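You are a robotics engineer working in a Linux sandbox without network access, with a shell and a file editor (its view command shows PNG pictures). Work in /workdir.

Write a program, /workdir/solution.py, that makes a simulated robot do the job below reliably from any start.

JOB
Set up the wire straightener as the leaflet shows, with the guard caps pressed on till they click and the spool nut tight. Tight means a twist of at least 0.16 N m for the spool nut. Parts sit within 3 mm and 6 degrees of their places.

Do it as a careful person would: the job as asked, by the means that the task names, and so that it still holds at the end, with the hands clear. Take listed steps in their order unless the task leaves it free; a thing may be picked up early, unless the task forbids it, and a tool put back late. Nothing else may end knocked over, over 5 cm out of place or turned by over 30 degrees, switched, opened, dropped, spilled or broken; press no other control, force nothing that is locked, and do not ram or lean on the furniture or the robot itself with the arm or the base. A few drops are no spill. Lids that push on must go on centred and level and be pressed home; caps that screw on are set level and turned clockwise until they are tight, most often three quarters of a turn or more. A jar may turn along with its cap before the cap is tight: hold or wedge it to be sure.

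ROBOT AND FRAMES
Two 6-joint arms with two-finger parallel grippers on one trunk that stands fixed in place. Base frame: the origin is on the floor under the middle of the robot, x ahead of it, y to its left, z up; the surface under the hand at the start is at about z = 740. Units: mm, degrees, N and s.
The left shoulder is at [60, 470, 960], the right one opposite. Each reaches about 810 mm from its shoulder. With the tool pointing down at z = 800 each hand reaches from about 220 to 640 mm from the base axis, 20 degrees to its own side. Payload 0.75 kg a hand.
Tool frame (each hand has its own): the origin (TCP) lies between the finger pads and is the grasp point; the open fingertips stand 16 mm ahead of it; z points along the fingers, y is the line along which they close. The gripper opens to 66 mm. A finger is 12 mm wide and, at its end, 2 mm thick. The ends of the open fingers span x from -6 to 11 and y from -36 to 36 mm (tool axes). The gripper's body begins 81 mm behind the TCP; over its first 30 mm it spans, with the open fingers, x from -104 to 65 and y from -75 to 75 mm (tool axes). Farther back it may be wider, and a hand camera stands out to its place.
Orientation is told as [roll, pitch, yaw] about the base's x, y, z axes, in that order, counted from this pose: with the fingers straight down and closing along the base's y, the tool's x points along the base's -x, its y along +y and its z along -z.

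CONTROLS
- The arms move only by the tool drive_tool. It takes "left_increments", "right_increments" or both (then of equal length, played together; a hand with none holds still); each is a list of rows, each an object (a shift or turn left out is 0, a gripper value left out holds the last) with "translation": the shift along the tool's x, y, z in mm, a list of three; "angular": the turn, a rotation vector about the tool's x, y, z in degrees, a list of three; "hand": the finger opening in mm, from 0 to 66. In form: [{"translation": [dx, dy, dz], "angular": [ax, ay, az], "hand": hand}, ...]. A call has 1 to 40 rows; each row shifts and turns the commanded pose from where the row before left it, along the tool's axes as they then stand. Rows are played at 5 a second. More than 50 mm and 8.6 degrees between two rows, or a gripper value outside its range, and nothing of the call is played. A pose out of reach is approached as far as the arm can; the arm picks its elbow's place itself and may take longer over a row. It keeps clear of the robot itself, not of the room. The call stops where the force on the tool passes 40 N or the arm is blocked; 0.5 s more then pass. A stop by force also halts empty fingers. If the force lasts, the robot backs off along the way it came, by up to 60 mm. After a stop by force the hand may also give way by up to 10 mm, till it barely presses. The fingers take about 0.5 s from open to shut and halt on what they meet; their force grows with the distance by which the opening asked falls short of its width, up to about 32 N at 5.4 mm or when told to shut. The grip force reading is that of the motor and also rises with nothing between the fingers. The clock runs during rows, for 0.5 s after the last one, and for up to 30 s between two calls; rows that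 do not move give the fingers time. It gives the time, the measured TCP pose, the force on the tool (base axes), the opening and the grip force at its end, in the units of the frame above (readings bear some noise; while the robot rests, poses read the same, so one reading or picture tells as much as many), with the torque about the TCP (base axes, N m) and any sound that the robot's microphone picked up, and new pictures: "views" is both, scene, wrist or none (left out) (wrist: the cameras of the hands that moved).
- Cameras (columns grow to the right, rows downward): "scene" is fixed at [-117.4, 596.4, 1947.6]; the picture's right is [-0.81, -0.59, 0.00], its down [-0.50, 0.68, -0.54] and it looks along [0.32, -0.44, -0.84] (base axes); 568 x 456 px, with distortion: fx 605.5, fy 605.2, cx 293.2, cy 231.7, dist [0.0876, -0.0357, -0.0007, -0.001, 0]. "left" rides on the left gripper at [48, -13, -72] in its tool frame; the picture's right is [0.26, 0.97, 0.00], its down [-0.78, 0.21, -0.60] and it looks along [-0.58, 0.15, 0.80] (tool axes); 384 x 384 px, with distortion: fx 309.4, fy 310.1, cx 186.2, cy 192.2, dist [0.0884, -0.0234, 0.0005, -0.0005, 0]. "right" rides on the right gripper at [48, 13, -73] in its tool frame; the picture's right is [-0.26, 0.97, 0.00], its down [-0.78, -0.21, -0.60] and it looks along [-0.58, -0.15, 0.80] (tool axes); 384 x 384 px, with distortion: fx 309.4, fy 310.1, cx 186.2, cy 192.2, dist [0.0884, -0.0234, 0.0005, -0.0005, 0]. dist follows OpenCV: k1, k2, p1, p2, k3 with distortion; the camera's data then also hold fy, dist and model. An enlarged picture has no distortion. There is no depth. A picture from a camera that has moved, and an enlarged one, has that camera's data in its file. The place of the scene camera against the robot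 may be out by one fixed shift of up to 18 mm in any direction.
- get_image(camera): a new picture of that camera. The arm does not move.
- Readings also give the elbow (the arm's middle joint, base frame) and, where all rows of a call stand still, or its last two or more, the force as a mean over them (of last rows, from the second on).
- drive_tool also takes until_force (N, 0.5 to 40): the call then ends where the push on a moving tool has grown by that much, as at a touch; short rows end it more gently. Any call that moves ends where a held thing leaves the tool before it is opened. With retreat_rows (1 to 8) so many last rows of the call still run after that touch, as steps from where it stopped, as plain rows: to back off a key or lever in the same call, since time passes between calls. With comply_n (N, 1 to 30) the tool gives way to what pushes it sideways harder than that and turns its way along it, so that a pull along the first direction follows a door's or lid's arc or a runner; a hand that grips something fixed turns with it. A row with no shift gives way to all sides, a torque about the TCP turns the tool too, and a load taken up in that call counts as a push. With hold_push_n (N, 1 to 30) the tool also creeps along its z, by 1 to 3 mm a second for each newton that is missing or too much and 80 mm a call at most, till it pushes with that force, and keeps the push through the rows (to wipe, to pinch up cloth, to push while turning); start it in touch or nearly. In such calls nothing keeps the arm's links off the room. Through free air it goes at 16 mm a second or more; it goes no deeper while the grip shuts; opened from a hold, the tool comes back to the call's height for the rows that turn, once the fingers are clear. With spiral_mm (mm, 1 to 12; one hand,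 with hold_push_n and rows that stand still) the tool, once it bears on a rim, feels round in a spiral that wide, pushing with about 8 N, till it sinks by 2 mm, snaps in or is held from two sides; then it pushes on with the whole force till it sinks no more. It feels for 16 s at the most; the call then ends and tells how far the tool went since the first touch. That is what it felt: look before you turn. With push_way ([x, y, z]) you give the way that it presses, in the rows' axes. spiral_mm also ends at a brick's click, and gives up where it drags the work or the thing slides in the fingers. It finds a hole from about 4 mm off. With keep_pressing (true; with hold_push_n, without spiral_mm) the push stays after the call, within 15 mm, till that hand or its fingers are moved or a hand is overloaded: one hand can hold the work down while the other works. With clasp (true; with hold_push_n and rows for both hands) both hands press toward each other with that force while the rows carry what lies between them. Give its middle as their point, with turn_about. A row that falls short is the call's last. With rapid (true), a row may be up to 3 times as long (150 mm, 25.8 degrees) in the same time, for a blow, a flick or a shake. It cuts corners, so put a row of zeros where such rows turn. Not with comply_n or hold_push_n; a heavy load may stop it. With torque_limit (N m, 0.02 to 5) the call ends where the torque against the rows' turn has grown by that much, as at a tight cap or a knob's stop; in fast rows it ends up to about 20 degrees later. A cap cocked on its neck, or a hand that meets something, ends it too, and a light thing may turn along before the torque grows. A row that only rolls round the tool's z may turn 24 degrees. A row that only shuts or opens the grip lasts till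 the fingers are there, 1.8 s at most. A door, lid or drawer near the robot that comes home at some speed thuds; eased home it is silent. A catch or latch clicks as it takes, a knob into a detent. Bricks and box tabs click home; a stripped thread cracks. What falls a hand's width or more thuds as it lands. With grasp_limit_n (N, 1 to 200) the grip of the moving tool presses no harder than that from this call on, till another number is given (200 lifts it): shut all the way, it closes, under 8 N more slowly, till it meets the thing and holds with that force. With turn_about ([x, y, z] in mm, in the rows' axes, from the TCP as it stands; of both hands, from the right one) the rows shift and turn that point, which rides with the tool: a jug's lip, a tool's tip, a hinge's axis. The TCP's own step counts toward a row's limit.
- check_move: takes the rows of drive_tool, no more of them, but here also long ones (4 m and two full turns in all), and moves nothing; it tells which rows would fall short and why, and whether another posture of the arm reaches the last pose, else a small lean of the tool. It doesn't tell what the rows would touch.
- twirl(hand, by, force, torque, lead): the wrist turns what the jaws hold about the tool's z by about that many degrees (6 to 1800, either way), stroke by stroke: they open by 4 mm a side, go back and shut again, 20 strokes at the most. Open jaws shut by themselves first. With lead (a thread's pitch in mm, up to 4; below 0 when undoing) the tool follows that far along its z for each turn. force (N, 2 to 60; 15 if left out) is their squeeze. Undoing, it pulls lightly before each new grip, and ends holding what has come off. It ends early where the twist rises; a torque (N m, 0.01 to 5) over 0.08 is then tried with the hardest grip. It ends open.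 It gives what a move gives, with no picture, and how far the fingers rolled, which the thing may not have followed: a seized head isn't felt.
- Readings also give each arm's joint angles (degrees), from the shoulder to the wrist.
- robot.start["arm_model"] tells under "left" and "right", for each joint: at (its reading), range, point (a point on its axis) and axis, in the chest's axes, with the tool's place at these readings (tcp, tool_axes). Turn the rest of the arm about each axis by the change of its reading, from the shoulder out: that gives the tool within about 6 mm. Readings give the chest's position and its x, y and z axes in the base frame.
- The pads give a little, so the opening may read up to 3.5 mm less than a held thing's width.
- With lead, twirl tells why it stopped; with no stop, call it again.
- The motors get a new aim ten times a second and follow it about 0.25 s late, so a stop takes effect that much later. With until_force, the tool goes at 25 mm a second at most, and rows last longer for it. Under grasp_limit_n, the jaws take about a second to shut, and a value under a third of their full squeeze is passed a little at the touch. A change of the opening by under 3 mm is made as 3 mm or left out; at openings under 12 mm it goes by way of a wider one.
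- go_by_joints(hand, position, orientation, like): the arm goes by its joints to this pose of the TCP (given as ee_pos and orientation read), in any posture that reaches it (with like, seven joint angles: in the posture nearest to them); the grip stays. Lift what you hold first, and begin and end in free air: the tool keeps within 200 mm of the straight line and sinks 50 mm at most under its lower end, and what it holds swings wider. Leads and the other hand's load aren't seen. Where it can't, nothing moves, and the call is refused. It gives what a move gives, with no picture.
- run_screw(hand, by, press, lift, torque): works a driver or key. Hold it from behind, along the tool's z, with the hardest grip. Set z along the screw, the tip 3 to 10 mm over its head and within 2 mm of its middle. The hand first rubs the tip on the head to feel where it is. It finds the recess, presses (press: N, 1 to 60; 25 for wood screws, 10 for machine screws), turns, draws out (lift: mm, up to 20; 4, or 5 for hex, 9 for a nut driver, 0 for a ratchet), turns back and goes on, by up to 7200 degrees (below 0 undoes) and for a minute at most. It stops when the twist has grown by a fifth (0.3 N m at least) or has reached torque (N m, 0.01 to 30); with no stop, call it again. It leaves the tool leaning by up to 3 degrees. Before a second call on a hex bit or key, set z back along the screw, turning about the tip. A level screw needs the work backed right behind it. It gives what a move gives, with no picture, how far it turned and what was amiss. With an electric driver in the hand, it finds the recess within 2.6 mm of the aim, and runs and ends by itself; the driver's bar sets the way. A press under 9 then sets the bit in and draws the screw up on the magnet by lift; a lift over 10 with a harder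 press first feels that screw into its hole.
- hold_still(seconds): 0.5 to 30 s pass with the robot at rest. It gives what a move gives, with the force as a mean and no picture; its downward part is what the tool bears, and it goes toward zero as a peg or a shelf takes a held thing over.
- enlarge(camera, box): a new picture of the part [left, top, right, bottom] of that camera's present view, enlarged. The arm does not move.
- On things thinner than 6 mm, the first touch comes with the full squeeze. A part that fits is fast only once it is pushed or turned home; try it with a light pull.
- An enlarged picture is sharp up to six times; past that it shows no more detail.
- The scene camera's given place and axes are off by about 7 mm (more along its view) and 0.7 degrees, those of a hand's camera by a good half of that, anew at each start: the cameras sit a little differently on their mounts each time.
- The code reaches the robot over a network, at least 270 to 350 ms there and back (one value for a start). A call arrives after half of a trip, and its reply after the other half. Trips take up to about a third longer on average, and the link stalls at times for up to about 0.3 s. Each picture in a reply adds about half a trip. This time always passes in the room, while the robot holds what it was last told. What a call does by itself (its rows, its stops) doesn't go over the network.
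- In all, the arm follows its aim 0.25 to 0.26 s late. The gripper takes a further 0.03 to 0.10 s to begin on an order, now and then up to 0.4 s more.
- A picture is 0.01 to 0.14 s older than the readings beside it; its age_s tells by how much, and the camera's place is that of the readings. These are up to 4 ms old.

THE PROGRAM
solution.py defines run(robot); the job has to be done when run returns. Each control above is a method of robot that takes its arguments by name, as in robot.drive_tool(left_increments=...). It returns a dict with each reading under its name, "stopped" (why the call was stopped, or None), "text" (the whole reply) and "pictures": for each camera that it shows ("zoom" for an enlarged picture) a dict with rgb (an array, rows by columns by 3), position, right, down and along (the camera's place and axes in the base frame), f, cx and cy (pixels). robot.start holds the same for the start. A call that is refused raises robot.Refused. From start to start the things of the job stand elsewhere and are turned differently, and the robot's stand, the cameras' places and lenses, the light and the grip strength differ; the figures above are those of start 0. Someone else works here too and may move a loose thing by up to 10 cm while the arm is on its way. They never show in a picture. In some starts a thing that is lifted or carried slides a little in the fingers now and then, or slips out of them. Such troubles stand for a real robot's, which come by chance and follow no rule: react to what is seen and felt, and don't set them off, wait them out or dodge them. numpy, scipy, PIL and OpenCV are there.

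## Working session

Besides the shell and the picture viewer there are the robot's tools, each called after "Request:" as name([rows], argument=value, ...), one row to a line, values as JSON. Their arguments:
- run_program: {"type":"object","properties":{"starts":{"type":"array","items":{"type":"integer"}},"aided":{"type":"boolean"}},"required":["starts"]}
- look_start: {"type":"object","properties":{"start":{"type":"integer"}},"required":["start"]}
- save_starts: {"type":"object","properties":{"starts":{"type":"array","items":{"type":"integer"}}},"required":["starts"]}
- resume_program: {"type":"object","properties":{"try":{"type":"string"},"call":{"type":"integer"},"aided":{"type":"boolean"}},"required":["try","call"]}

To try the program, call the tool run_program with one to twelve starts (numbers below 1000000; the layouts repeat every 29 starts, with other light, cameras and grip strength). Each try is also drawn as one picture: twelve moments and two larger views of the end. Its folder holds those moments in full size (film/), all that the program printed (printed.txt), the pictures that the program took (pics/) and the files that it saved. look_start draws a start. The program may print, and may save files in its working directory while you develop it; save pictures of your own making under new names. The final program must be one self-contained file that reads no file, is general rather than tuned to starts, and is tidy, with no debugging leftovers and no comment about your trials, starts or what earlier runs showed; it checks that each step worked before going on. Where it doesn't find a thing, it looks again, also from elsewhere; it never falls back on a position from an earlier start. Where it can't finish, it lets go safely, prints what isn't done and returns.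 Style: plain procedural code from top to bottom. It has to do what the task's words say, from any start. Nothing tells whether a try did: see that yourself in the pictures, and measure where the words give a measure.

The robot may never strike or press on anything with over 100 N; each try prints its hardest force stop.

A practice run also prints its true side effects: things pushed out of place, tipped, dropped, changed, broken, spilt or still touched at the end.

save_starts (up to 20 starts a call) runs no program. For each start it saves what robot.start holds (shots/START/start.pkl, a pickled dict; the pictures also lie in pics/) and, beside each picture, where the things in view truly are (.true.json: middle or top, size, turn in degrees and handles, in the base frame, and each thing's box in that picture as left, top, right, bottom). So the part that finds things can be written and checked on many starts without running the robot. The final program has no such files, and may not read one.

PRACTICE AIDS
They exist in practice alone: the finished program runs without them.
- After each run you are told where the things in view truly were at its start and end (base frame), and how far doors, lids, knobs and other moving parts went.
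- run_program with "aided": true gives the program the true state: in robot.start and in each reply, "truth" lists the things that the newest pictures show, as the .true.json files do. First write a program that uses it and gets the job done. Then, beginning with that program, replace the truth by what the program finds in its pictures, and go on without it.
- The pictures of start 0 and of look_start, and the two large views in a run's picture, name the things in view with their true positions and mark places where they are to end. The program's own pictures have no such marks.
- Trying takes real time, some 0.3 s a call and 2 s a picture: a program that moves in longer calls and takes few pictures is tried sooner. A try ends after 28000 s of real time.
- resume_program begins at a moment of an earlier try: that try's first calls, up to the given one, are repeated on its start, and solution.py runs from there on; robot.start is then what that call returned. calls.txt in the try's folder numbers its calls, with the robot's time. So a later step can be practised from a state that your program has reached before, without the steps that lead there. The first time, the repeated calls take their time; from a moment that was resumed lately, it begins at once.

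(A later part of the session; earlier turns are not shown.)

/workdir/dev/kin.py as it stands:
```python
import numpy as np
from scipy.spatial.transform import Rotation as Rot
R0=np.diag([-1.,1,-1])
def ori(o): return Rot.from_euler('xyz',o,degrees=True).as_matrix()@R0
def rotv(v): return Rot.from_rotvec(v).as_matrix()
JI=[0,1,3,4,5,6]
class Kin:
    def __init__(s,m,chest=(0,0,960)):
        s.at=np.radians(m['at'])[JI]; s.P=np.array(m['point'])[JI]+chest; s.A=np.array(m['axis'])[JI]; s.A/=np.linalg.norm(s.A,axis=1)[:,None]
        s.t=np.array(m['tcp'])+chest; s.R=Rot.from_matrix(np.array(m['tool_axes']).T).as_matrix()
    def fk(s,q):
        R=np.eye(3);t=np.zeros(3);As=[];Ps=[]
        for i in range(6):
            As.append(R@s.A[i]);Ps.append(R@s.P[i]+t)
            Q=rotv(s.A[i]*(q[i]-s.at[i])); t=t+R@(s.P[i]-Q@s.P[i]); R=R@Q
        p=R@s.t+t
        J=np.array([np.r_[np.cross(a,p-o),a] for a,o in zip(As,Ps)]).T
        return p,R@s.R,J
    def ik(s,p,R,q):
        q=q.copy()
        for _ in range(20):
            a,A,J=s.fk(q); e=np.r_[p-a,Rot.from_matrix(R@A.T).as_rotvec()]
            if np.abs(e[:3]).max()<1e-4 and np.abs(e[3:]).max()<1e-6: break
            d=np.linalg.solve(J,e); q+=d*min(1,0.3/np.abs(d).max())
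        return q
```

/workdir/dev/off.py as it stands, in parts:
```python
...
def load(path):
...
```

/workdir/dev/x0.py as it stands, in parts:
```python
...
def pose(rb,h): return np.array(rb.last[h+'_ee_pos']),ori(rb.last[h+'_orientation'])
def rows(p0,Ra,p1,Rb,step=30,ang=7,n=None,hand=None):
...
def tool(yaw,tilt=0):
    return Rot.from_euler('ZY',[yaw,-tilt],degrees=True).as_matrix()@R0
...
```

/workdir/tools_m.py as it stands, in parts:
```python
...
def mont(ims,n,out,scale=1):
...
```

```bash
cd /workdir && cat dev/cal_arm.py dev/cal_fing.py; cat tools_m.py; sed -n '/^def main/,$p' solution.py
```

```text
from off import *
from scipy.optimize import least_squares
B=pickle.load(open('tmp/basefits.pkl','rb'));Pp=pickle.load(open('tmp/partfits.pkl','rb'))
groups={}
for p in B:
    if p['r']['score']>0.77 and not (p['s']==8 and p['q'][5]<-75): groups.setdefault((p['s'],p['h']),[]).append(('b',p))
for p in Pp:
    if p['r']['score']>0.8 and p['tag']['tilt']==0 and 'guard'!=p['tag']['name'].split()[1]: groups[(p['s'],p['h'])].append(('p',p))
for (s,h),g in groups.items():
    K=Kin(pickle.load(open(f'shots/{s}/start.pkl','rb'))['arm_model'][h])
    for t,p in g:
        p['qq']=K.ik(p['E'][:3,3],p['E'][:3,:3],np.radians(p['q'])); p['M']=inv(p['E'])@p['C']
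        p['J']=K.fk(p['qq'])[2]
    def res(x,full=False):
        out=[]
        for t,p in g:
            q=p['qq']+np.radians(x[:6]); a,R,J=K.fk(q); C=nudge(frame(R,a)@p['M'],np.r_[x[6:9],np.radians(x[9:12])])
            W=C@p['r']['pose']
            if t=='b':
                Bt=nudge(p['B'],[x[12],x[13],-2,0,0,np.radians(x[14])]); Ct=Bt@inv(p['r']['pose'])
                d=np.r_[carry(Ct,[0,0,130])-carry(C,[0,0,130]),np.degrees(turn_of(Ct@inv(C)))]; out.append(d/(1 if full else np.array([.5,.5,.5,.2,.2,.2])))
            else:
                gd='guide' in p['tag']['name']; c=np.array(p['tag']['centre'])-[0,0,11.*gd]; ax=W[:3,1] if gd else W[:3,2]
                d=np.r_[C[:3,:3].T@(W[:3,3]-c),np.degrees(ax[:2])]; out.append(d/(1 if full else np.array([.7,.7,2,1,1])))
        if full: return out
        return np.concatenate(out+[x[:6]/2,x[6:9]/2.5,x[9:12]/.3,x[12:]/.3])
    r=least_squares(res,np.zeros(15),loss='soft_l1')
    o=res(r.x,True)
    print(s,h,'off',r.x[:6],'mount',r.x[6:12])
    print('   base rms',np.sqrt(np.mean([d**2 for d in o if len(d)==6],0)))
    if s in(1,23,26):
      for (t,p),d in zip(g,o):
        if t=='p': print('     ',p['tag']['name'][-6:],p['q'].round(),d)
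from off import *
from scipy.spatial import ConvexHull
G=dict(xa=-5,xb=6,t=1.5,za=16,zb=16,y0=0.,xa2=-22,xb2=12,t2=11,t3=11,y2=0.)
def verts(g,w,s):
    v=np.array([[g['xa'],g['y0'],g['za']],[g['xb'],g['y0'],g['zb']],[g['xb'],g['t'],g['zb']],[g['xa'],g['t'],g['za']],[g['xa2'],g['y2'],-24],[g['xb2'],g['y2'],-24],[g['xb2'],g['t2'],-24],[g['xa2'],g['t3'],-24]],float)
    v[:,1]=s*(v[:,1]+w/2); return v
def pairs(g,w,eye):
    out=[]
    for s in(1,-1):
        v=verts(g,w,s); d=v-eye; h=ConvexHull(d[:,:2]/d[:,2:]).vertices
        out+=[(s,a,b) for a,b in zip(h,np.roll(h,1)) if min(a,b)<4]
    return out
def rows(g,w,prs):
    R=[]
    for s,a,b in prs:
        v=verts(g,w,s); n=2 if {a,b} in({1,2},{0,3}) else 8 if max(a,b)<4 else 26
        p=v[a]+np.outer((np.arange(n)+1)/(n+1),v[b]-v[a]); R.append(edge_rows(p,unit(v[b]-v[a]),unit(p-(v[:4].mean(0)*.7+v[4:].mean(0)*.3)),(-1,-1,-1)))
    return np.vstack(R)
def raw(d,h):
    z=d['pictures'][h]; Km=np.array([[z['f'],0,z['cx']],[0,z['fy'],z['cy']],[0,0,1]]); K2=Km.copy();K2[1,1]=z['f']
    p=prepare(cv2.undistort(z['rgb'],Km,z['dist'],None,K2),z['f'],(z['cx'],z['cy']))
    p.update(C=frame(Rotation.from_matrix(np.array([z['right'],z['down'],z['along']]).T).as_matrix(),z['position']),E=frame(ori(d[h+'_orientation']),d[h+'_ee_pos']),w=d[h+'_gripper_width'],h=h); return p
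Gs=[];MM={'left':[],'right':[]}
for s in range(40):
    d=pickle.load(open(f'shots/{s}/start.pkl','rb'))
    for h in MM:
        p=raw(d,h); MM[h].append(inv(p['E'])@p['C']); Gs.append({'s':s,'h':h,'p':[p]})
M0={h:frame(Rotation.from_matrix([m[:3,:3] for m in MM[h]]).mean().as_matrix(),np.mean([m[:3,3] for m in MM[h]],0)) for h in MM}
print(M0, np.std([m[:3,3] for m in MM['left']],0))
for s in (1,23,8,17,25,26):
    L,ps=load(f'runs/007_start{s}')
    for g in Gs:
        if g['s']==s: g['p']=[p for p in ps if p['h']==g['h'] and p['tag']=='finger']+[p for p in ps if p['h']==g['h'] and p['tag']=='survey'][1:3]
for g in Gs:
    p=g['p'][0]; m=lambda e:rows(G,p['w'],pairs(G,p['w'],e))
    g['T']=fit(p,m,seek(p,m,inv(M0[g['h']]),25,(0,),(.9,.95,1,1.05,1.1)),[3,3,3,.006,.006,.006],9,inv(M0[g['h']]))['pose']
keys=list(G);S=np.diag(1/np.array([2.5,2.5,4,.005,.005,.005])**2)
for rad in [12,10,8,8,6,6,5,4,3,3,2,2,1.5,1.5,1.5]:
    H=np.eye(len(keys))*0.01;b=np.zeros(len(keys))
    for g in Gs:
        T=g['T'];A=[]
        for p in g['p']:
            prs=pairs(G,p['w'],inv(T)[:3,3]);R=rows(G,p['w'],prs);keep,uv,n=view_edges(p,T,R);R=R[keep];uv=uv[keep];n=n[keep]
            off,tr=match(p,uv,n,R[:,9:12],rad);w=tr/(1+(off/(rad*.6))**2)**2
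            Jp=slopes(p,T,R[:,:3],n);Jg=np.array([((rows({**G,k:G[k]+.01},p['w'],prs)[keep,:3]-R[:,:3])/.01*Jp[:,:3]).sum(1) for k in keys]).T
            Ad=np.zeros((6,6));Rm=T[:3,:3].T;c=inv(T)[:3,3];Ad[:3,:3]=Rm;Ad[3:,3:]=Rm;Ad[:3,3:]=np.cross(c,Rm.T).T
            A.append((Jp@Ad,Jg,off,w))
        Jp,Jg,off,w=[np.concatenate(x) for x in zip(*A)]
        x0=gap(inv(T),M0[g['h']])*-1
        g['Hi']=Hi=np.linalg.inv(Jp.T@(Jp*w[:,None])+S);g['bp']=Jp.T@(w*off)+S@x0;g['X']=X=Jp.T@(Jg*w[:,None]);g['sc']=w.mean()
        H+=Jg.T@(Jg*w[:,None])-X.T@Hi@X;b+=Jg.T@(w*off)-X.T@Hi@g['bp']
    d=np.linalg.solve(H,b)
    for k,x in zip(keys,d):G[k]+=x
    for g in Gs:
        u=g['Hi']@(g['bp']-g['X']@d); g['T']=frame(turn(u[3:]),u[:3])@g['T']
print({k:round(float(v),2) for k,v in G.items()},np.percentile([g['sc'] for g in Gs],[0,10,50,90]))
D=np.array([gap(M0[g['h']],inv(g['T']))*[1,1,1,57.3,57.3,57.3] for g in Gs]);print(D.mean(0),D.std(0),np.abs(D).max(0))
for g,d in zip(Gs,D):
    if len(g['p'])>1: print(g['s'],g['h'],d,round(g['sc'],2))
mont([draw(p,g['T'],rows(G,p['w'],pairs(G,p['w'],inv(g['T'])[:3,3])),gam=.6) for g in Gs[2:4] for p in g['p'][:3]],3,'tmp/a.png',.7)
import pickle,numpy as np,cv2,json
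from PIL import Image
def mont(ims,n,out,scale=1):
    h=max(i.shape[0] for i in ims);w=max(i.shape[1] for i in ims)
    r=(len(ims)+n-1)//n
    M=np.zeros((r*h,n*w,3),np.uint8)
    for k,i in enumerate(ims):
        M[k//n*h:k//n*h+i.shape[0],k%n*w:k%n*w+i.shape[1]]=i
    if scale!=1: M=cv2.resize(M,None,fx=scale,fy=scale,interpolation=cv2.INTER_AREA if scale<1 else cv2.INTER_CUBIC)
    Image.fromarray(M).save(out)
def main(rb):
    TR={}
    def upd():
        for x in rb.last.get('truth',[]): TR[(x['name'],tuple(np.round(np.array(x['centre'])/1)))]=x
    upd()
    for h in SH:
        c=rb.start['pictures'][h]; p,R=pose(rb,h)
        CAM[h]={'R':R.T@np.array([c['right'],c['down'],c['along']]).T,'t':R.T@(c['position']-p)}
    for h,s in (('left',1),('right',-1)):
        for x,y in [(300,200),(300,420),(440,420),(440,200),(570,220),(570,420)]:
            go(rb,h,[x,s*y,980],tool(0),step=45); rb.enlarge(camera=h,box=[0,0,384,384]); LOG[-1][1]['tag']='survey'; upd()
        go(rb,h,[330,s*620,980],tool(0),step=45)
    rb.get_image(camera='scene'); upd()
    b=[x for x in TR.values() if 'base' in x['name']][0]; bc=np.array(b['centre'])
    rng=np.random.default_rng(int(bc[0]))
    for h,s in (('left',1),('right',-1)):
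        for k in range(7):
            d=bc-SH[h]; d[2]=0; d/=np.linalg.norm(d)
            P=bc*[1,1,0]-d*rng.uniform(0,60)+[rng.uniform(-30,30),rng.uniform(-30,30),rng.uniform(865,920)]
            t=rng.uniform(0,25); R=radial(h,P,t,rng.uniform(-70,70) if np.linalg.norm((P-SH[h])[:2])<560 else rng.uniform(-25,25))
            while np.linalg.norm(P-200*R[:,2]-SH[h])>580: P=P-d*10
            go(rb,h,P,R,step=45); rb.enlarge(camera=h,box=[0,0,384,384]); LOG[-1][1]['tag']='base'
        for x in list(TR.values()):
            if 'base' in x['name'] or 'board' in x['name'] or 'leaf' in x['name'] or x['centre'][1]*s<0: continue
            c=np.array(x['centre']); R=radial(h,c+[0,0,70],rng.uniform(0,20),rng.uniform(-20,20))
            go(rb,h,c-R[:,2]*50+[0,0,25 if 'guide' not in x['name'] else 35],R,step=45)
            zoom(rb,h,c,max(x['size'])/2+30); LOG[-1][1]['tag']=x
        go(rb,h,[330,s*420,900],tool(0),step=45)
        for w in (40,14):
            go(rb,h,*CMD[h],hand=w); rb.enlarge(camera=h,box=[30,60,330,360]); LOG[-1][1]['tag']='finger'
        go(rb,h,[330,s*620,980],tool(0),step=45,hand=66)
    LOG.append(('truth',{},list(TR.values())))
```

View /workdir/start0/pics/000_scene.png

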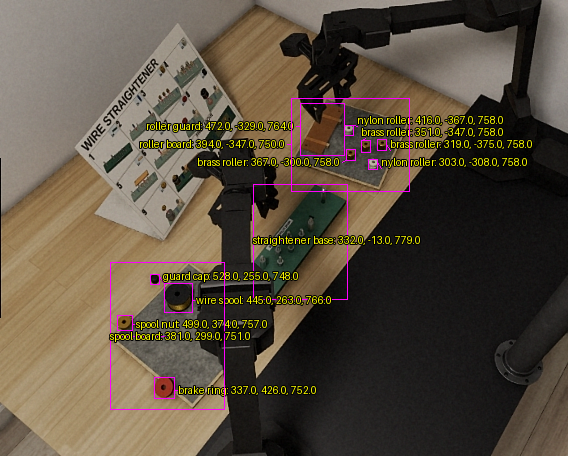

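```bash
cd /workdir && ls shots/0 shots/0/pics && cat > dev/truth.py <<'E'
import json,glob,pickle,numpy as np
def truth(s):
    out={}
    for k in (s,s+29,s+58):
      for f in glob.glob(f'/workdir/shots/{k}/**/*.true.json',recursive=True):
        d=json.load(open(f)); d=d if isinstance(d,list) else d.get('things',d)
        for x in d:
            c=x.get('centre') or x.get('middle') or x.get('top')
            if k==s or not any(n==x['name'] and np.linalg.norm(np.subtract(cc,c))<12 for n,cc in out): out[(x['name'],tuple(np.round(c)))]=x
    return list(out.values())
E
python -c "
import sys;sys.path.insert(0,'dev')
from truth import *
for x in truth(0): print(x)
"; ls runs/007_start1 runs/007_start1/pics | head -30
```

```text
shots/0:
pics
start.pkl

shots/0/pics:
000_left.json
000_left.png
000_left.true.json
000_right.json
000_right.png
000_right.true.json
000_scene.json
000_scene.png
000_scene.true.json
{'name': 'straightener base', 'centre': [332.0, -13.0, 779.0], 'size': [320.0, 90.0, 78.0], 'yaw': 93.0, 'tilt': 0, 'foot_top_z': [740.0, 817.0], 'box': [-19, -13, 215, 98]}
{'name': 'brake ring', 'centre': [337.0, 426.0, 752.0], 'size': [40.0, 40.0, 10.0], 'yaw': 108.0, 'tilt': 24, 'foot_top_z': [738.0, 767.0]}
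{'name': 'wire spool', 'centre': [445.0, 263.0, 766.0], 'size': [54.0, 54.0, 34.0], 'yaw': -169.0, 'tilt': 0, 'foot_top_z': [749.0, 783.0], 'box': [239, 164, 283, 218]}
{'name': 'brass roller', 'centre': [367.0, -300.0, 758.0], 'size': [22.0, 22.0, 18.0], 'yaw': -170.0, 'tilt': 0, 'foot_top_z': [749.0, 767.0]}
{'name': 'nylon roller', 'centre': [303.0, -308.0, 758.0], 'size': [22.0, 22.0, 18.0], 'yaw': -138.0, 'tilt': 0, 'foot_top_z': [749.0, 767.0]}
{'name': 'brass roller', 'centre': [351.0, -347.0, 758.0], 'size': [22.0, 22.0, 18.0], 'yaw': -76.0, 'tilt': 0, 'foot_top_z': [749.0, 767.0]}
{'name': 'nylon roller', 'centre': [416.0, -367.0, 758.0], 'size': [22.0, 22.0, 18.0], 'yaw': 15.0, 'tilt': 0, 'foot_top_z': [749.0, 767.0]}
{'name': 'brass roller', 'centre': [319.0, -375.0, 758.0], 'size': [22.0, 22.0, 18.0], 'yaw': -148.0, 'tilt': 0, 'foot_top_z': [749.0, 767.0]}
{'name': 'roller guard', 'centre': [472.0, -329.0, 764.0], 'size': [168.0, 56.0, 6.0], 'yaw': -77.0, 'tilt': 0, 'foot_top_z': [761.0, 767.0]}
{'name': 'wire guide', 'centre': [305.0, 282.0, 773.0], 'size': [8.0, 18.0, 44.0], 'yaw': -92.0, 'tilt': 0, 'foot_top_z': [751.0, 795.0], 'box': [336, 59, 371, 90]}
{'name': 'wire guide', 'centre': [303.0, 217.0, 773.0], 'size': [8.0, 18.0, 44.0], 'yaw': -92.0, 'tilt': 0, 'foot_top_z': [751.0, 795.0], 'box': [274, 36, 302, 67]}
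{'name': 'spool nut', 'centre': [499.0, 374.0, 757.0], 'size': [29.0, 29.0, 16.0], 'yaw': -167.0, 'tilt': 0, 'foot_top_z': [749.0, 765.0]}
{'name': 'guard cap', 'centre': [528.0, 255.0, 748.0], 'size': [18.0, 18.0, 16.0], 'yaw': 25.0, 'tilt': 0, 'foot_top_z': [740.0, 756.0], 'box': [224, 224, 238, 241]}
{'name': 'guard cap', 'centre': [278.0, 188.0, 757.0], 'size': [18.0, 18.0, 16.0], 'yaw': -75.0, 'tilt': 0, 'foot_top_z': [749.0, 765.0], 'box': [250, -8, 276, 19]}
{'name': 'spool board', 'centre': [381.0, 299.0, 751.0], 'size': [240.0, 240.0, 23.0], 'yaw': -92.0, 'tilt': 0, 'foot_top_z': [740.0, 763.0], 'box': [179, -13, 391, 228]}
{'name': 'roller board', 'centre': [394.0, -347.0, 750.0], 'size': [240.0, 240.0, 21.0], 'yaw': -77.0, 'tilt': 0, 'foot_top_z': [740.0, 761.0]}
runs/007_start1:
calls.txt
film
film.png
log.pkl
pics
printed.txt
solution.py

runs/007_start1/pics:
000_left.json
000_left.png
000_right.json
000_right.png
000_scene.json
000_scene.png
002_zoom.json
002_zoom.png
004_zoom.json
004_zoom.png
007_zoom.json
007_zoom.png
009_zoom.json
009_zoom.png
011_zoom.json
011_zoom.png
014_zoom.json
014_zoom.png
017_zoom.json
017_zoom.png
```

```bash
cd /workdir && cat > tmp/lay.py <<'E'
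import sys;sys.path[:0]=['dev','.']
from truth import *
import cv2
from tools_m import mont
ims=[]
col={'brass':(200,150,0),'nylon':(170,170,255),'brake':(255,0,0),'spool':(90,60,0),'nut':(255,140,0),'cap':(0,0,0),'guide':(0,0,255)}
for s in range(29):
    im=np.full((200,420,3),255,np.uint8); k=0.3
    P=lambda x,y:(int(210-y*k),int(200-(x-150)*k))
    for y in(470,-470): cv2.circle(im,P(60,y),int(590*k),(200,200,200),1)
    for x in truth(s):
        c=np.array(x['centre']);n=x['name'];a=np.radians(x['yaw']);u=np.array([np.cos(a),np.sin(a)]);v=np.array([-u[1],u[0]])
        if 'board' in n or 'base' in n or n=='roller guard':
            pts=[P(*(c[:2]+i*u*x['size'][0]/2+j*v*x['size'][1]/2)) for i,j in((1,1),(-1,1),(-1,-1),(1,-1))]
            cv2.polylines(im,[np.int32(pts)],True,(0,140,0) if 'base' in n else (150,150,150) if 'board' in n else (255,120,0),1)
            if 'base' in n: cv2.circle(im,P(*(c[:2]-125*u)),4,(0,140,0),-1)
        else:
            cc=[v for kk,v in col.items() if kk in n][-1] if any(kk in n for kk in col) else (0,255,255)
            cv2.circle(im,P(*c[:2]),max(2,int(x['size'][0]/2*k)),cc,-1)
            if x['tilt']>3: cv2.putText(im,str(x['tilt']),tuple(np.add(P(*c[:2]),(4,-2))),0,.3,(200,0,200),1)
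    cv2.putText(im,str(s),(2,14),0,.5,(0,0,0),1); cv2.rectangle(im,(0,0),(419,199),(0,0,0),1)
    ims.append(im)
mont(ims,4,'tmp/a.png')
E
python tmp/lay.py
```

```text
(no output)
```

View /workdir/tmp/a.png

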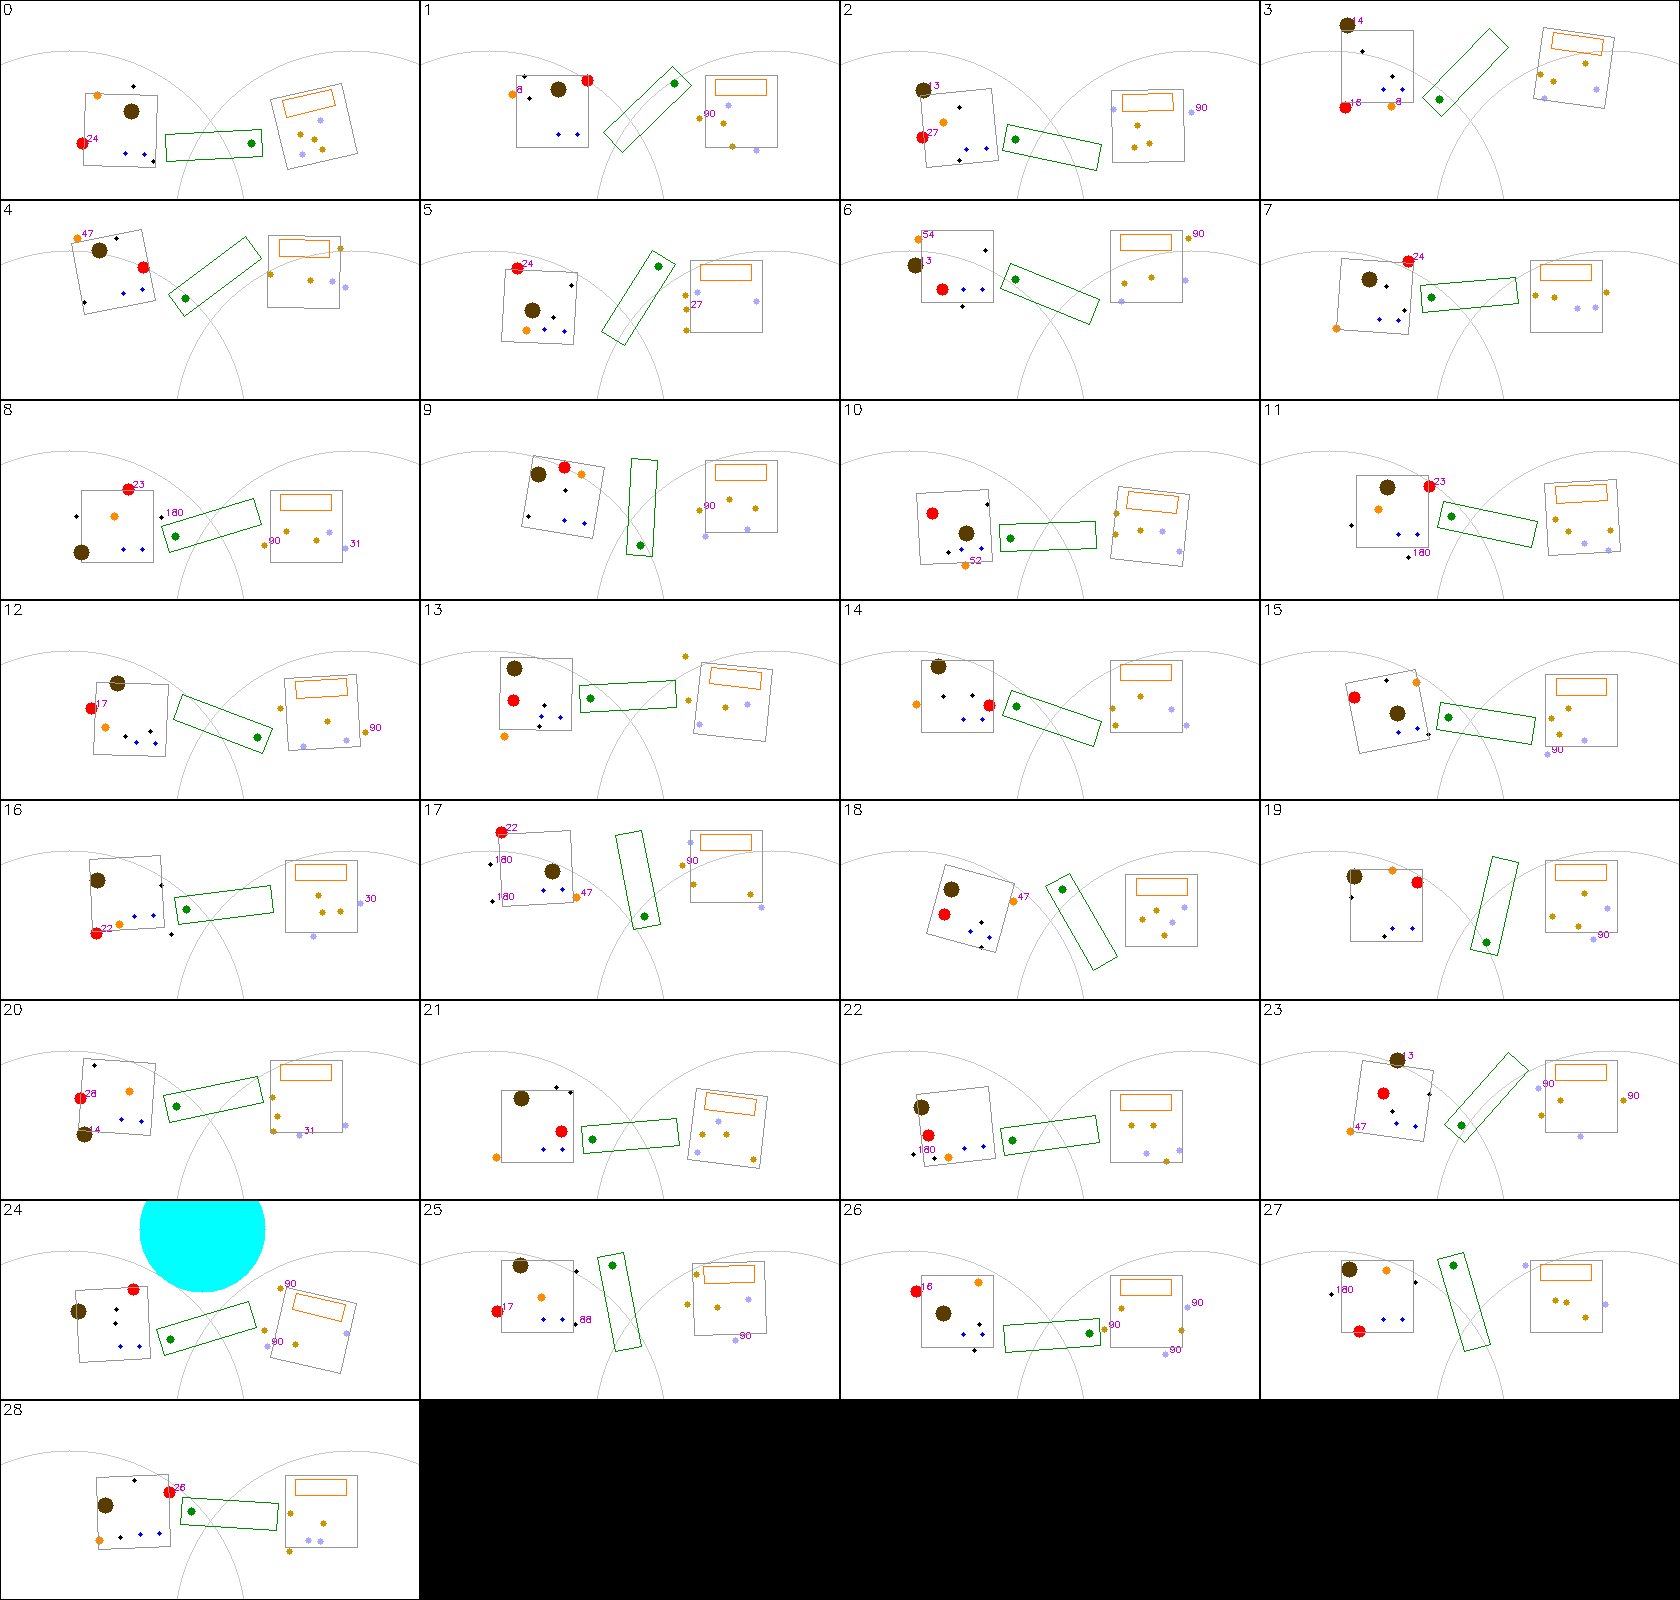

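```bash
cd /workdir && cat dev/kin.py dev/x0.py > solution.py; cat >> solution.py <<'E'
def main(rb):
    rng=np.random.default_rng(int(rb.start['left_ee_pos'][0]))
    K={h:Kin(rb.start['arm_model'][h]) for h in('left','right')}
    Q={};C={};REC=[]
    def qread(h): return K[h].ik(*pose(rb,h),np.radians(rb.last[h+'_joint angles'])[JI])
    def play(path,tag):
        k={}
        for h in K:
            r=[]
            for q in path[h]:
                p,R,_=K[h].fk(q); r+=rows(*C[h],p,R,n=1); C[h]=(p,R)
            k[h+'_increments']=r; Q[h]=path[h][-1]
        o=rb.drive_tool(**k)
        for h in K: REC.append((tag,h,Q[h].copy(),qread(h),o['stopped'],o['clock'],o[h+'_wrist_force']))
    for h,s in(('left',1),('right',-1)):
        o=rb.go_by_joints(hand=h,position=[380,s*250,900],orientation=[0,0,0]); C[h]=(np.array([380.,s*250,900]),ori([0,0,0])); Q[h]=K[h].ik(*C[h],qread(h))
        if h=='left': print(o['text'][:400])
    for d,t in((420,0),(570,0),(660,30),(500,-30)):
        G={}
        for h,s in(('left',1),('right',-1)):
            a=-s*25; G[h]=K[h].ik(np.array([60+d*np.cos(np.radians(a)),s*470+d*np.sin(np.radians(a)),860]),tool(a,t),Q[h])
        play({h:np.linspace(Q[h],G[h],21)[1:] for h in K},'to')
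        for sg,n in((1,16),(-1,26)):
            for i in range(n): play({h:[Q[h]+sg*np.radians([.06,.12,.08,.08,.08,.08])] for h in K},'step')
        rb.hold_still(seconds=3)
        for h in K: REC.append(('still',h,Q[h].copy(),qread(h),None,0,0))
        for i in range(16):
            sg=rng.choice([-1,1],6); n=(1,2,4,8)[i%4]
            play({h:np.linspace(Q[h],G[h]+sg*np.radians([1,2,1.5,1.5,1.5,1.5])*rng.uniform(.6,1),n+1)[1:] for h in K},'rand%d'%n)
    pickle.dump(REC,open('rec.pkl','wb'))
E
```

```text
(no output)
```

Request:
run_program(starts=[1,21,8], aided=true)

```text
start 1: the program crashed; ended at 149 s after 115 calls; force stops 0; side effects: none; picture: runs/008_start1/film.png
truly, at the start (base frame, mm): straightener base middle [453.0, -59.0, 779.0], turned 134.0 degrees; brake ring middle [548.0, 141.0, 754.0], turned -158.0 degrees; wire spool middle [519.0, 238.0, 766.0], turned -112.0 degrees; brass roller middle [406.0, -310.0, 758.0], turned -38.0 degrees; nylon roller middle [314.0, -421.0, 749.0], turned -175.0 degrees; brass roller middle [421.0, -231.0, 750.0], turned -179.0 degrees; nylon roller middle [466.0, -327.0, 758.0], turned -109.0 degrees; brass roller middle [327.0, -341.0, 758.0], turned 77.0 degrees; roller guard middle [525.0, -370.0, 764.0], turned -90.0 degrees; wire guide middle [370.0, 240.0, 773.0], turned -90.0 degrees; wire guide middle [370.0, 175.0, 773.0], turned -90.0 degrees; spool nut middle [502.0, 393.0, 749.0], turned 95.0 degrees; guard cap middle [561.0, 351.0, 757.0], turned 1.0 degrees; guard cap middle [488.0, 336.0, 757.0], turned 18.0 degrees; roller board middle [445.0, -370.0, 750.0], turned -90.0 degrees; spool board middle [445.0, 260.0, 751.0], turned -90.0 degrees
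truly, at the end (base frame, mm): straightener base middle [453.0, -59.0, 779.0], turned 134.0 degrees; brake ring middle [548.0, 141.0, 754.0], turned -158.0 degrees; wire spool middle [519.0, 238.0, 766.0], turned -112.0 degrees; brass roller middle [406.0, -310.0, 758.0], turned -38.0 degrees; nylon roller middle [314.0, -421.0, 749.0], turned -175.0 degrees; brass roller middle [421.0, -231.0, 750.0], turned -179.0 degrees; nylon roller middle [466.0, -327.0, 758.0], turned -109.0 degrees; brass roller middle [327.0, -341.0, 758.0], turned 77.0 degrees; roller guard middle [525.0, -370.0, 764.0], turned -90.0 degrees; wire guide middle [370.0, 240.0, 773.0], turned -90.0 degrees; wire guide middle [370.0, 175.0, 773.0], turned -90.0 degrees; spool nut middle [502.0, 393.0, 749.0], turned 95.0 degrees; guard cap middle [561.0, 351.0, 757.0], turned 1.0 degrees; guard cap middle [488.0, 336.0, 757.0], turned 18.0 degrees; spool board middle [445.0, 260.0, 751.0], turned -90.0 degrees; roller board middle [445.0, -370.0, 750.0], turned -90.0 degrees
clock: 1.5
left_ee_pos: [378.7, 249.9, 897.5]
left_orientation: [0.4, 0.4, 0.0]
left_wrist_force: [2.2, -1.6, 3.8]
left_ft_torque: [0.1, 0.22, 0.02]
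left_gripper_width: 65.9
left_finger_force: 0.0
left_joint angles: [34.7, 12.9, 0.0, 105.3, -0.1, 62.4, 34.7]
left_elbow: [163.0, 399.0, 1239.0]
right_ee_pos: [389.9, -233.1, 1024.8]
right_orientation: [-0.6, 0.7, 0.2]
right_wrist_force: [-0.2, 0.6, 0
real 140.3248324394226
Traceback (most recent call last):
  File "solution.py", line 61, in run
    try: main(rb)
         ~~~~^^^^
  File "solution.py", line 92, in main
    play({h:np.linspace(Q[h],G[h]+sg*np.radians([1,2,1.5,1.5,1.5,1.5])*rng.uniform(.6,1),n+1)[1:] for h in K},'rand%d'%n)
    ~~~~^^^^^^^^^^^^^^^^^^^^^^^^^^^^^^^^^^^^^^^^^^^^^^^^^^^^^^^^^^^^^^^^^^^^^^^^^^^^^^^^^^^^^^^^^^^^^^^^^^^^^^^^^^^^^^^^^
  File "solution.py", line 76, in play
    o=rb.drive_tool(**k)
  File "solution.py", line 36, in f
    o=getattr(s.r,n)(**k); LOG.append((n,k,o)); s.last.update(o); return o
Refused: row 1 steps farther than a row can; nothing moved

start 21: the program ran to its end; ended at 320 s after 242 calls; force stops 0; side effects: none; picture: runs/008_start21/film.png
truly, at the start (base frame, mm): straightener base middle [364.0, -1.0, 779.0], turned -85.0 degrees; brake ring middle [378.0, 229.0, 754.0], turned -116.0 degrees; wire spool middle [490.0, 362.0, 766.0], turned 21.0 degrees; brass roller middle [368.0, -243.0, 758.0], turned -180.0 degrees; nylon roller middle [309.0, -225.0, 758.0], turned 65.0 degrees; brass roller middle [370.0, -323.0, 758.0], turned -97.0 degrees; nylon roller middle [411.0, -296.0, 758.0], turned -10.0 degrees; brass roller middle [284.0, -412.0, 758.0], turned -43.0 degrees; roller guard middle [469.0, -335.0, 764.0], turned -97.0 degrees; wire guide middle [320.0, 290.0, 773.0], turned -90.0 degrees; wire guide middle [320.0, 225.0, 773.0], turned -90.0 degrees; spool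 nut middle [293.0, 446.0, 748.0], turned -11.0 degrees; guard cap middle [510.0, 199.0, 757.0], turned 44.0 degrees; guard cap middle [526.0, 244.0, 748.0], turned -28.0 degrees; spool board middle [395.0, 310.0, 751.0], turned -90.0 degrees; roller board middle [389.0, -326.0, 750.0], turned -97.0 degrees
truly, at the end (base frame, mm): straightener base middle [364.0, -1.0, 779.0], turned -85.0 degrees; brake ring middle [378.0, 229.0, 754.0], turned -116.0 degrees; wire spool middle [490.0, 362.0, 766.0], turned 21.0 degrees; brass roller middle [368.0, -243.0, 758.0], turned -180.0 degrees; nylon roller middle [309.0, -225.0, 758.0], turned 65.0 degrees; brass roller middle [370.0, -323.0, 758.0], turned -97.0 degrees; nylon roller middle [411.0, -296.0, 758.0], turned -10.0 degrees; brass roller middle [284.0, -412.0, 758.0], turned -43.0 degrees; roller guard middle [469.0, -335.0, 764.0], turned -97.0 degrees; wire guide middle [320.0, 290.0, 773.0], turned -90.0 degrees; wire guide middle [320.0, 225.0, 773.0], turned -90.0 degrees; spool nut middle [293.0, 446.0, 748.0], turned -11.0 degrees; guard cap middle [510.0, 199.0, 757.0], turned 44.0 degrees; guard cap middle [526.0, 244.0, 748.0], turned -28.0 degrees; spool board middle [395.0, 310.0, 751.0], turned -90.0 degrees; roller board middle [389.0, -326.0, 750.0], turned -97.0 degrees
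clock: 1.4
left_ee_pos: [377.7, 251.3, 889.0]
left_orientation: [1.0, 1.5, 0.1]
left_wrist_force: [11.0, -7.9, -2.7]
left_ft_torque: [0.1, 0.31, 0.06]
left_gripper_width: 66.0
left_finger_force: 0.1
left_joint angles: [34.5, 14.1, 0.0, 105.4, 0.1, 62.3, 34.5]
left_elbow: [168.1, 396.0, 1235.8]
right_ee_pos: [332.5, -117.4, 1040.3]
right_orientation: [-0.6, 0.5, 0.2]
right_wrist_force: [5.1, 6.3, 3
real 336.8655867576599

start 8: the program ran to its end; ended at 332 s after 242 calls; force stops 2, the hardest at 40 N; side effects: none; picture: runs/008_start8/film.png
truly, at the start (base frame, mm): straightener base middle [398.0, -4.0, 779.0], turned -73.0 degrees; brake ring middle [520.0, 271.0, 752.0], turned -21.0 degrees; brass roller middle [333.0, -182.0, 750.0], turned -180.0 degrees; nylon roller middle [375.0, -399.0, 758.0], turned -45.0 degrees; brass roller middle [379.0, -255.0, 758.0], turned 113.0 degrees; nylon roller middle [322.0, -452.0, 753.0], turned -147.0 degrees; brass roller middle [349.0, -354.0, 758.0], turned 111.0 degrees; roller guard middle [475.0, -320.0, 764.0], turned -90.0 degrees; wire guide middle [320.0, 290.0, 773.0], turned -90.0 degrees; wire guide middle [320.0, 225.0, 773.0], turned -90.0 degrees; spool nut middle [428.0, 320.0, 757.0], turned -74.0 degrees; guard cap middle [425.0, 162.0, 748.0], turned 114.0 degrees; guard cap middle [428.0, 445.0, 748.0], turned -88.0 degrees; roller board middle [395.0, -320.0, 750.0], turned -90.0 degrees; spool board middle [395.0, 310.0, 751.0], turned -90.0 degrees
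truly, at the end (base frame, mm): straightener base middle [398.0, -4.0, 779.0], turned -73.0 degrees; brake ring middle [520.0, 271.0, 752.0], turned -21.0 degrees; brass roller middle [333.0, -182.0, 750.0], turned -180.0 degrees; nylon roller middle [375.0, -399.0, 758.0], turned -45.0 degrees; brass roller middle [379.0, -255.0, 758.0], turned 113.0 degrees; nylon roller middle [322.0, -452.0, 753.0], turned -147.0 degrees; brass roller middle [349.0, -354.0, 758.0], turned 111.0 degrees; roller guard middle [475.0, -320.0, 764.0], turned -90.0 degrees; wire guide middle [320.0, 290.0, 773.0], turned -90.0 degrees; wire guide middle [320.0, 225.0, 773.0], turned -90.0 degrees; spool nut middle [428.0, 320.0, 757.0], turned -74.0 degrees; guard cap middle [425.0, 162.0, 748.0], turned 114.0 degrees; guard cap middle [428.0, 445.0, 748.0], turned -88.0 degrees; roller board middle [395.0, -320.0, 750.0], turned -90.0 degrees; spool board middle [395.0, 310.0, 751.0], turned -90.0 degrees; straightener leaflet middle [701.0, -86.0, 873.0], turned -74.0 degrees
clock: 1.9
left_ee_pos: [377.9, 251.0, 889.4]
left_orientation: [0.9, 1.3, -0.2]
left_wrist_force: [10.8, -8.3, -1.8]
left_ft_torque: [0.27, 0.21, -0.04]
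left_gripper_width: 66.0
left_finger_force: 0.0
left_joint angles: [34.6, 14.0, 0.0, 105.4, 0.0, 62.2, 34.3]
left_elbow: [167.9, 396.1, 1237.1]
right_ee_pos: [301.7, -184.7, 1092.2]
right_orientation: [-0.7, 0.5, 0.2]
right_wrist_force: [-1.5, -0
real 339.1236114501953
```

```bash
cd /workdir && cat > dev/plot.py <<'E'
import numpy as np,cv2
def plot(series,w=420,h=220,title='',dots=False):
    im=np.full((h,w,3),255,np.uint8); cols=[(220,0,0),(0,140,0),(0,0,220),(200,120,0),(160,0,160),(0,150,150),(0,0,0)]
    S=[(np.arange(len(s)),np.array(s)) if np.ndim(s)==1 else (np.array(s[0]),np.array(s[1])) for s in series]
    X=np.concatenate([s[0] for s in S]);Y=np.concatenate([s[1] for s in S]); x0,x1,y0,y1=X.min(),X.max(),Y.min(),Y.max()
    P=lambda x,y:np.int32(np.c_[35+(x-x0)/(x1-x0+1e-9)*(w-45),h-15-(y-y0)/(y1-y0+1e-9)*(h-30)])
    if y0<0<y1: cv2.polylines(im,[P(np.array([x0,x1]),np.zeros(2))],False,(200,200,200))
    for i,(x,y) in enumerate(S):
        if not dots: cv2.polylines(im,[P(x,y)],False,cols[i%7],1,cv2.LINE_AA)
        for p in P(x,y): cv2.circle(im,tuple(p),2 if dots else 1,cols[i%7],-1)
    for t,p in((f'{y1:.2f}',(0,20)),(f'{y0:.2f}',(0,h-15)),(f'{x0:.1f}',(35,h-3)),(f'{x1:.1f}',(w-40,h-3)),(title,(60,10))): cv2.putText(im,t,p,0,.35,(0,0,0),1)
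    cv2.rectangle(im,(0,0),(w-1,h-1),(150,150,150)); return im
E
cat > tmp/p.py <<'E'
import sys;sys.path[:0]=['dev','.']
import pickle,numpy as np
from plot import plot
from tools_m import mont
R=pickle.load(open('runs/008_start21/rec.pkl','rb'))
ims=[]
for j in range(6):
  for h in('left','right'):
    r=[x for x in R if x[1]==h]
    ims.append(plot([[np.degrees(x[2][j]-x[3][j]) for x in r]],800,190,f'{h} j{j} cmd-actual'))
mont(ims,2,'tmp/a.png')
E
python tmp/p.py
```

```text
(no output)
```

View /workdir/tmp/a.png

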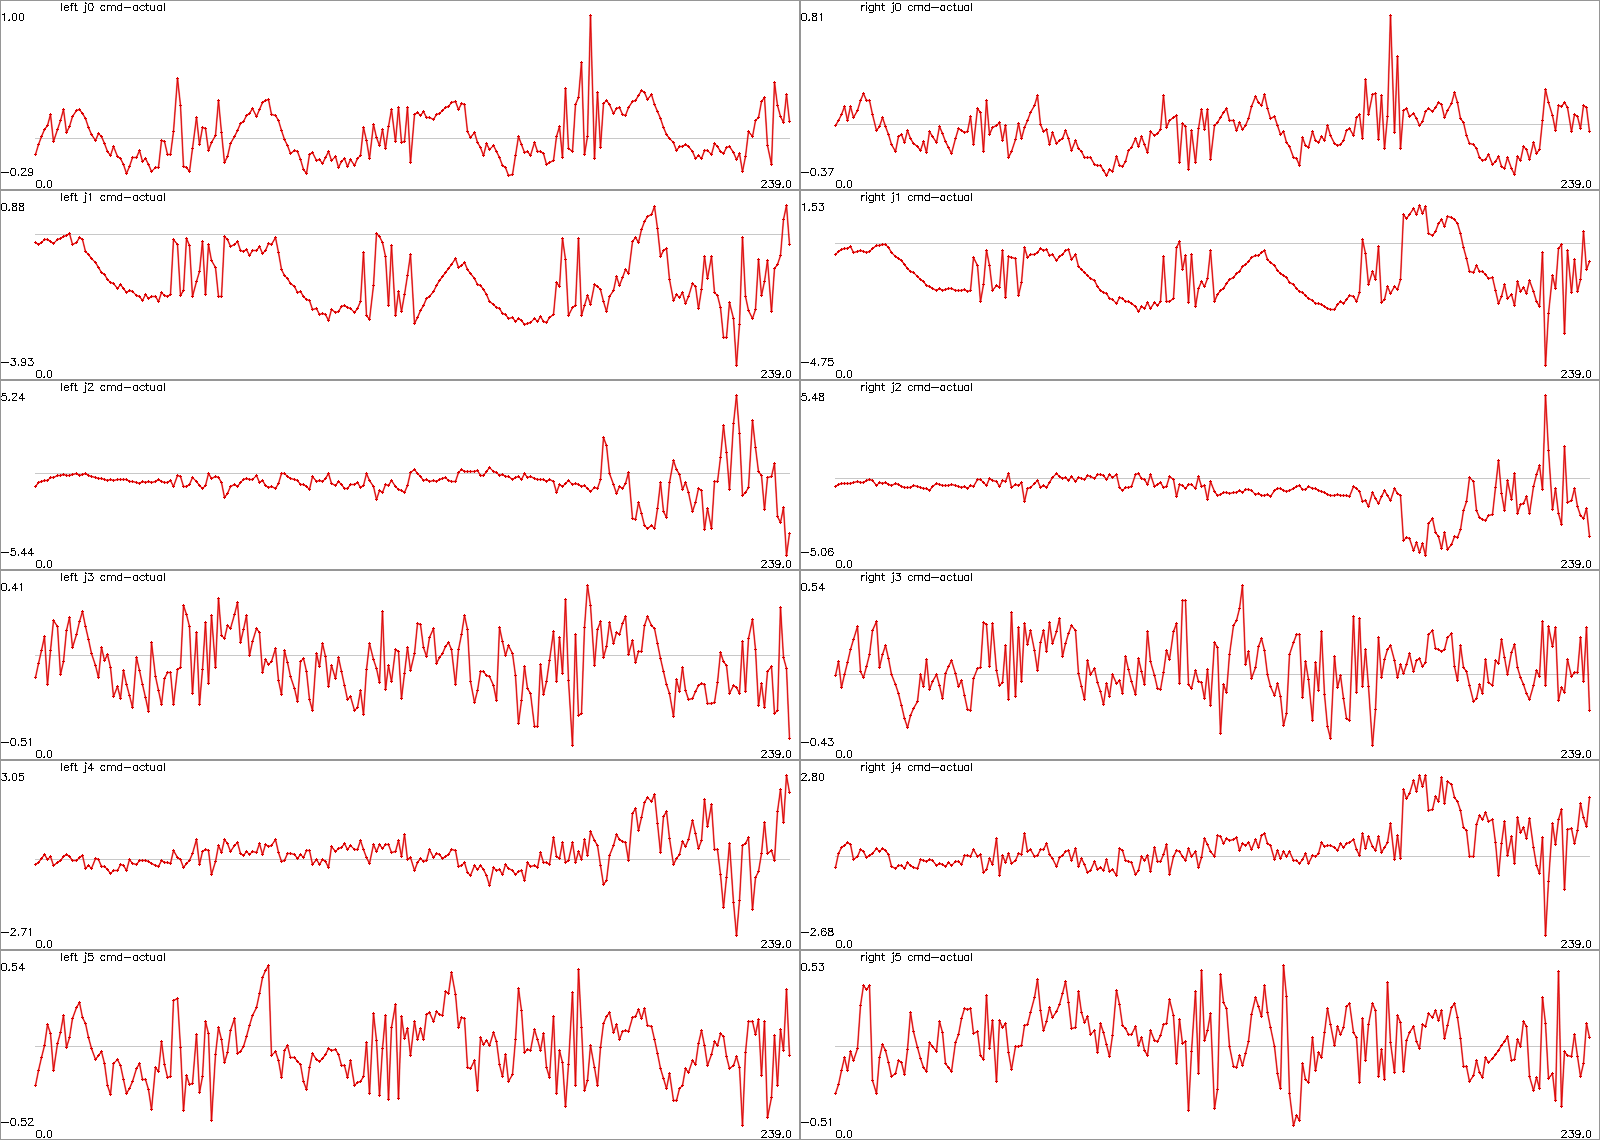

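```bash
cd /workdir && cat > tmp/p.py <<'E'
import sys;sys.path[:0]=['dev','.']
import pickle,numpy as np
from plot import plot
from kin import *
from tools_m import mont
R=pickle.load(open('runs/008_start21/rec.pkl','rb'));L=pickle.load(open('runs/008_start21/log.pkl','rb'))
K=Kin(L[0][2]['arm_model']['left'])
r=[x for x in R if x[1]=='left']; raw=np.array([o['left_joint angles'] for n,k,o in L[3:]])[:,JI]
ims=[]
for j in range(6):
  for a in (0,60):
    ims.append(plot([[np.degrees(x[2][j]) for x in r[a:a+44]],[np.degrees(x[3][j]) for x in r[a:a+44]],raw[a:a+44,j]],500,200,f'j{j} cmd(red) ik(green) read(blue)'))
  ims.append(plot([[K.fk(x[3])[0][j%3]-K.fk(x[2])[0][j%3] for x in r[(0 if j<3 else 60):][:60]]],500,200,f'cart {j%3}'))
mont(ims,3,'tmp/a.png')
print([ (o['left_ee_pos'],o['left_orientation']) for n,k,o in L[44:48]])
E
python tmp/p.py
```

```text
[([444.5, 296.8, 855.0], [0.5, 0.0, -25.4]), ([445.2, 296.5, 855.9], [0.6, -0.2, -25.5]), ([446.1, 296.1, 857.1], [0.6, -0.4, -25.5]), ([441.0, 303.1, 848.2], [0.9, 2.4, -23.6])]
```

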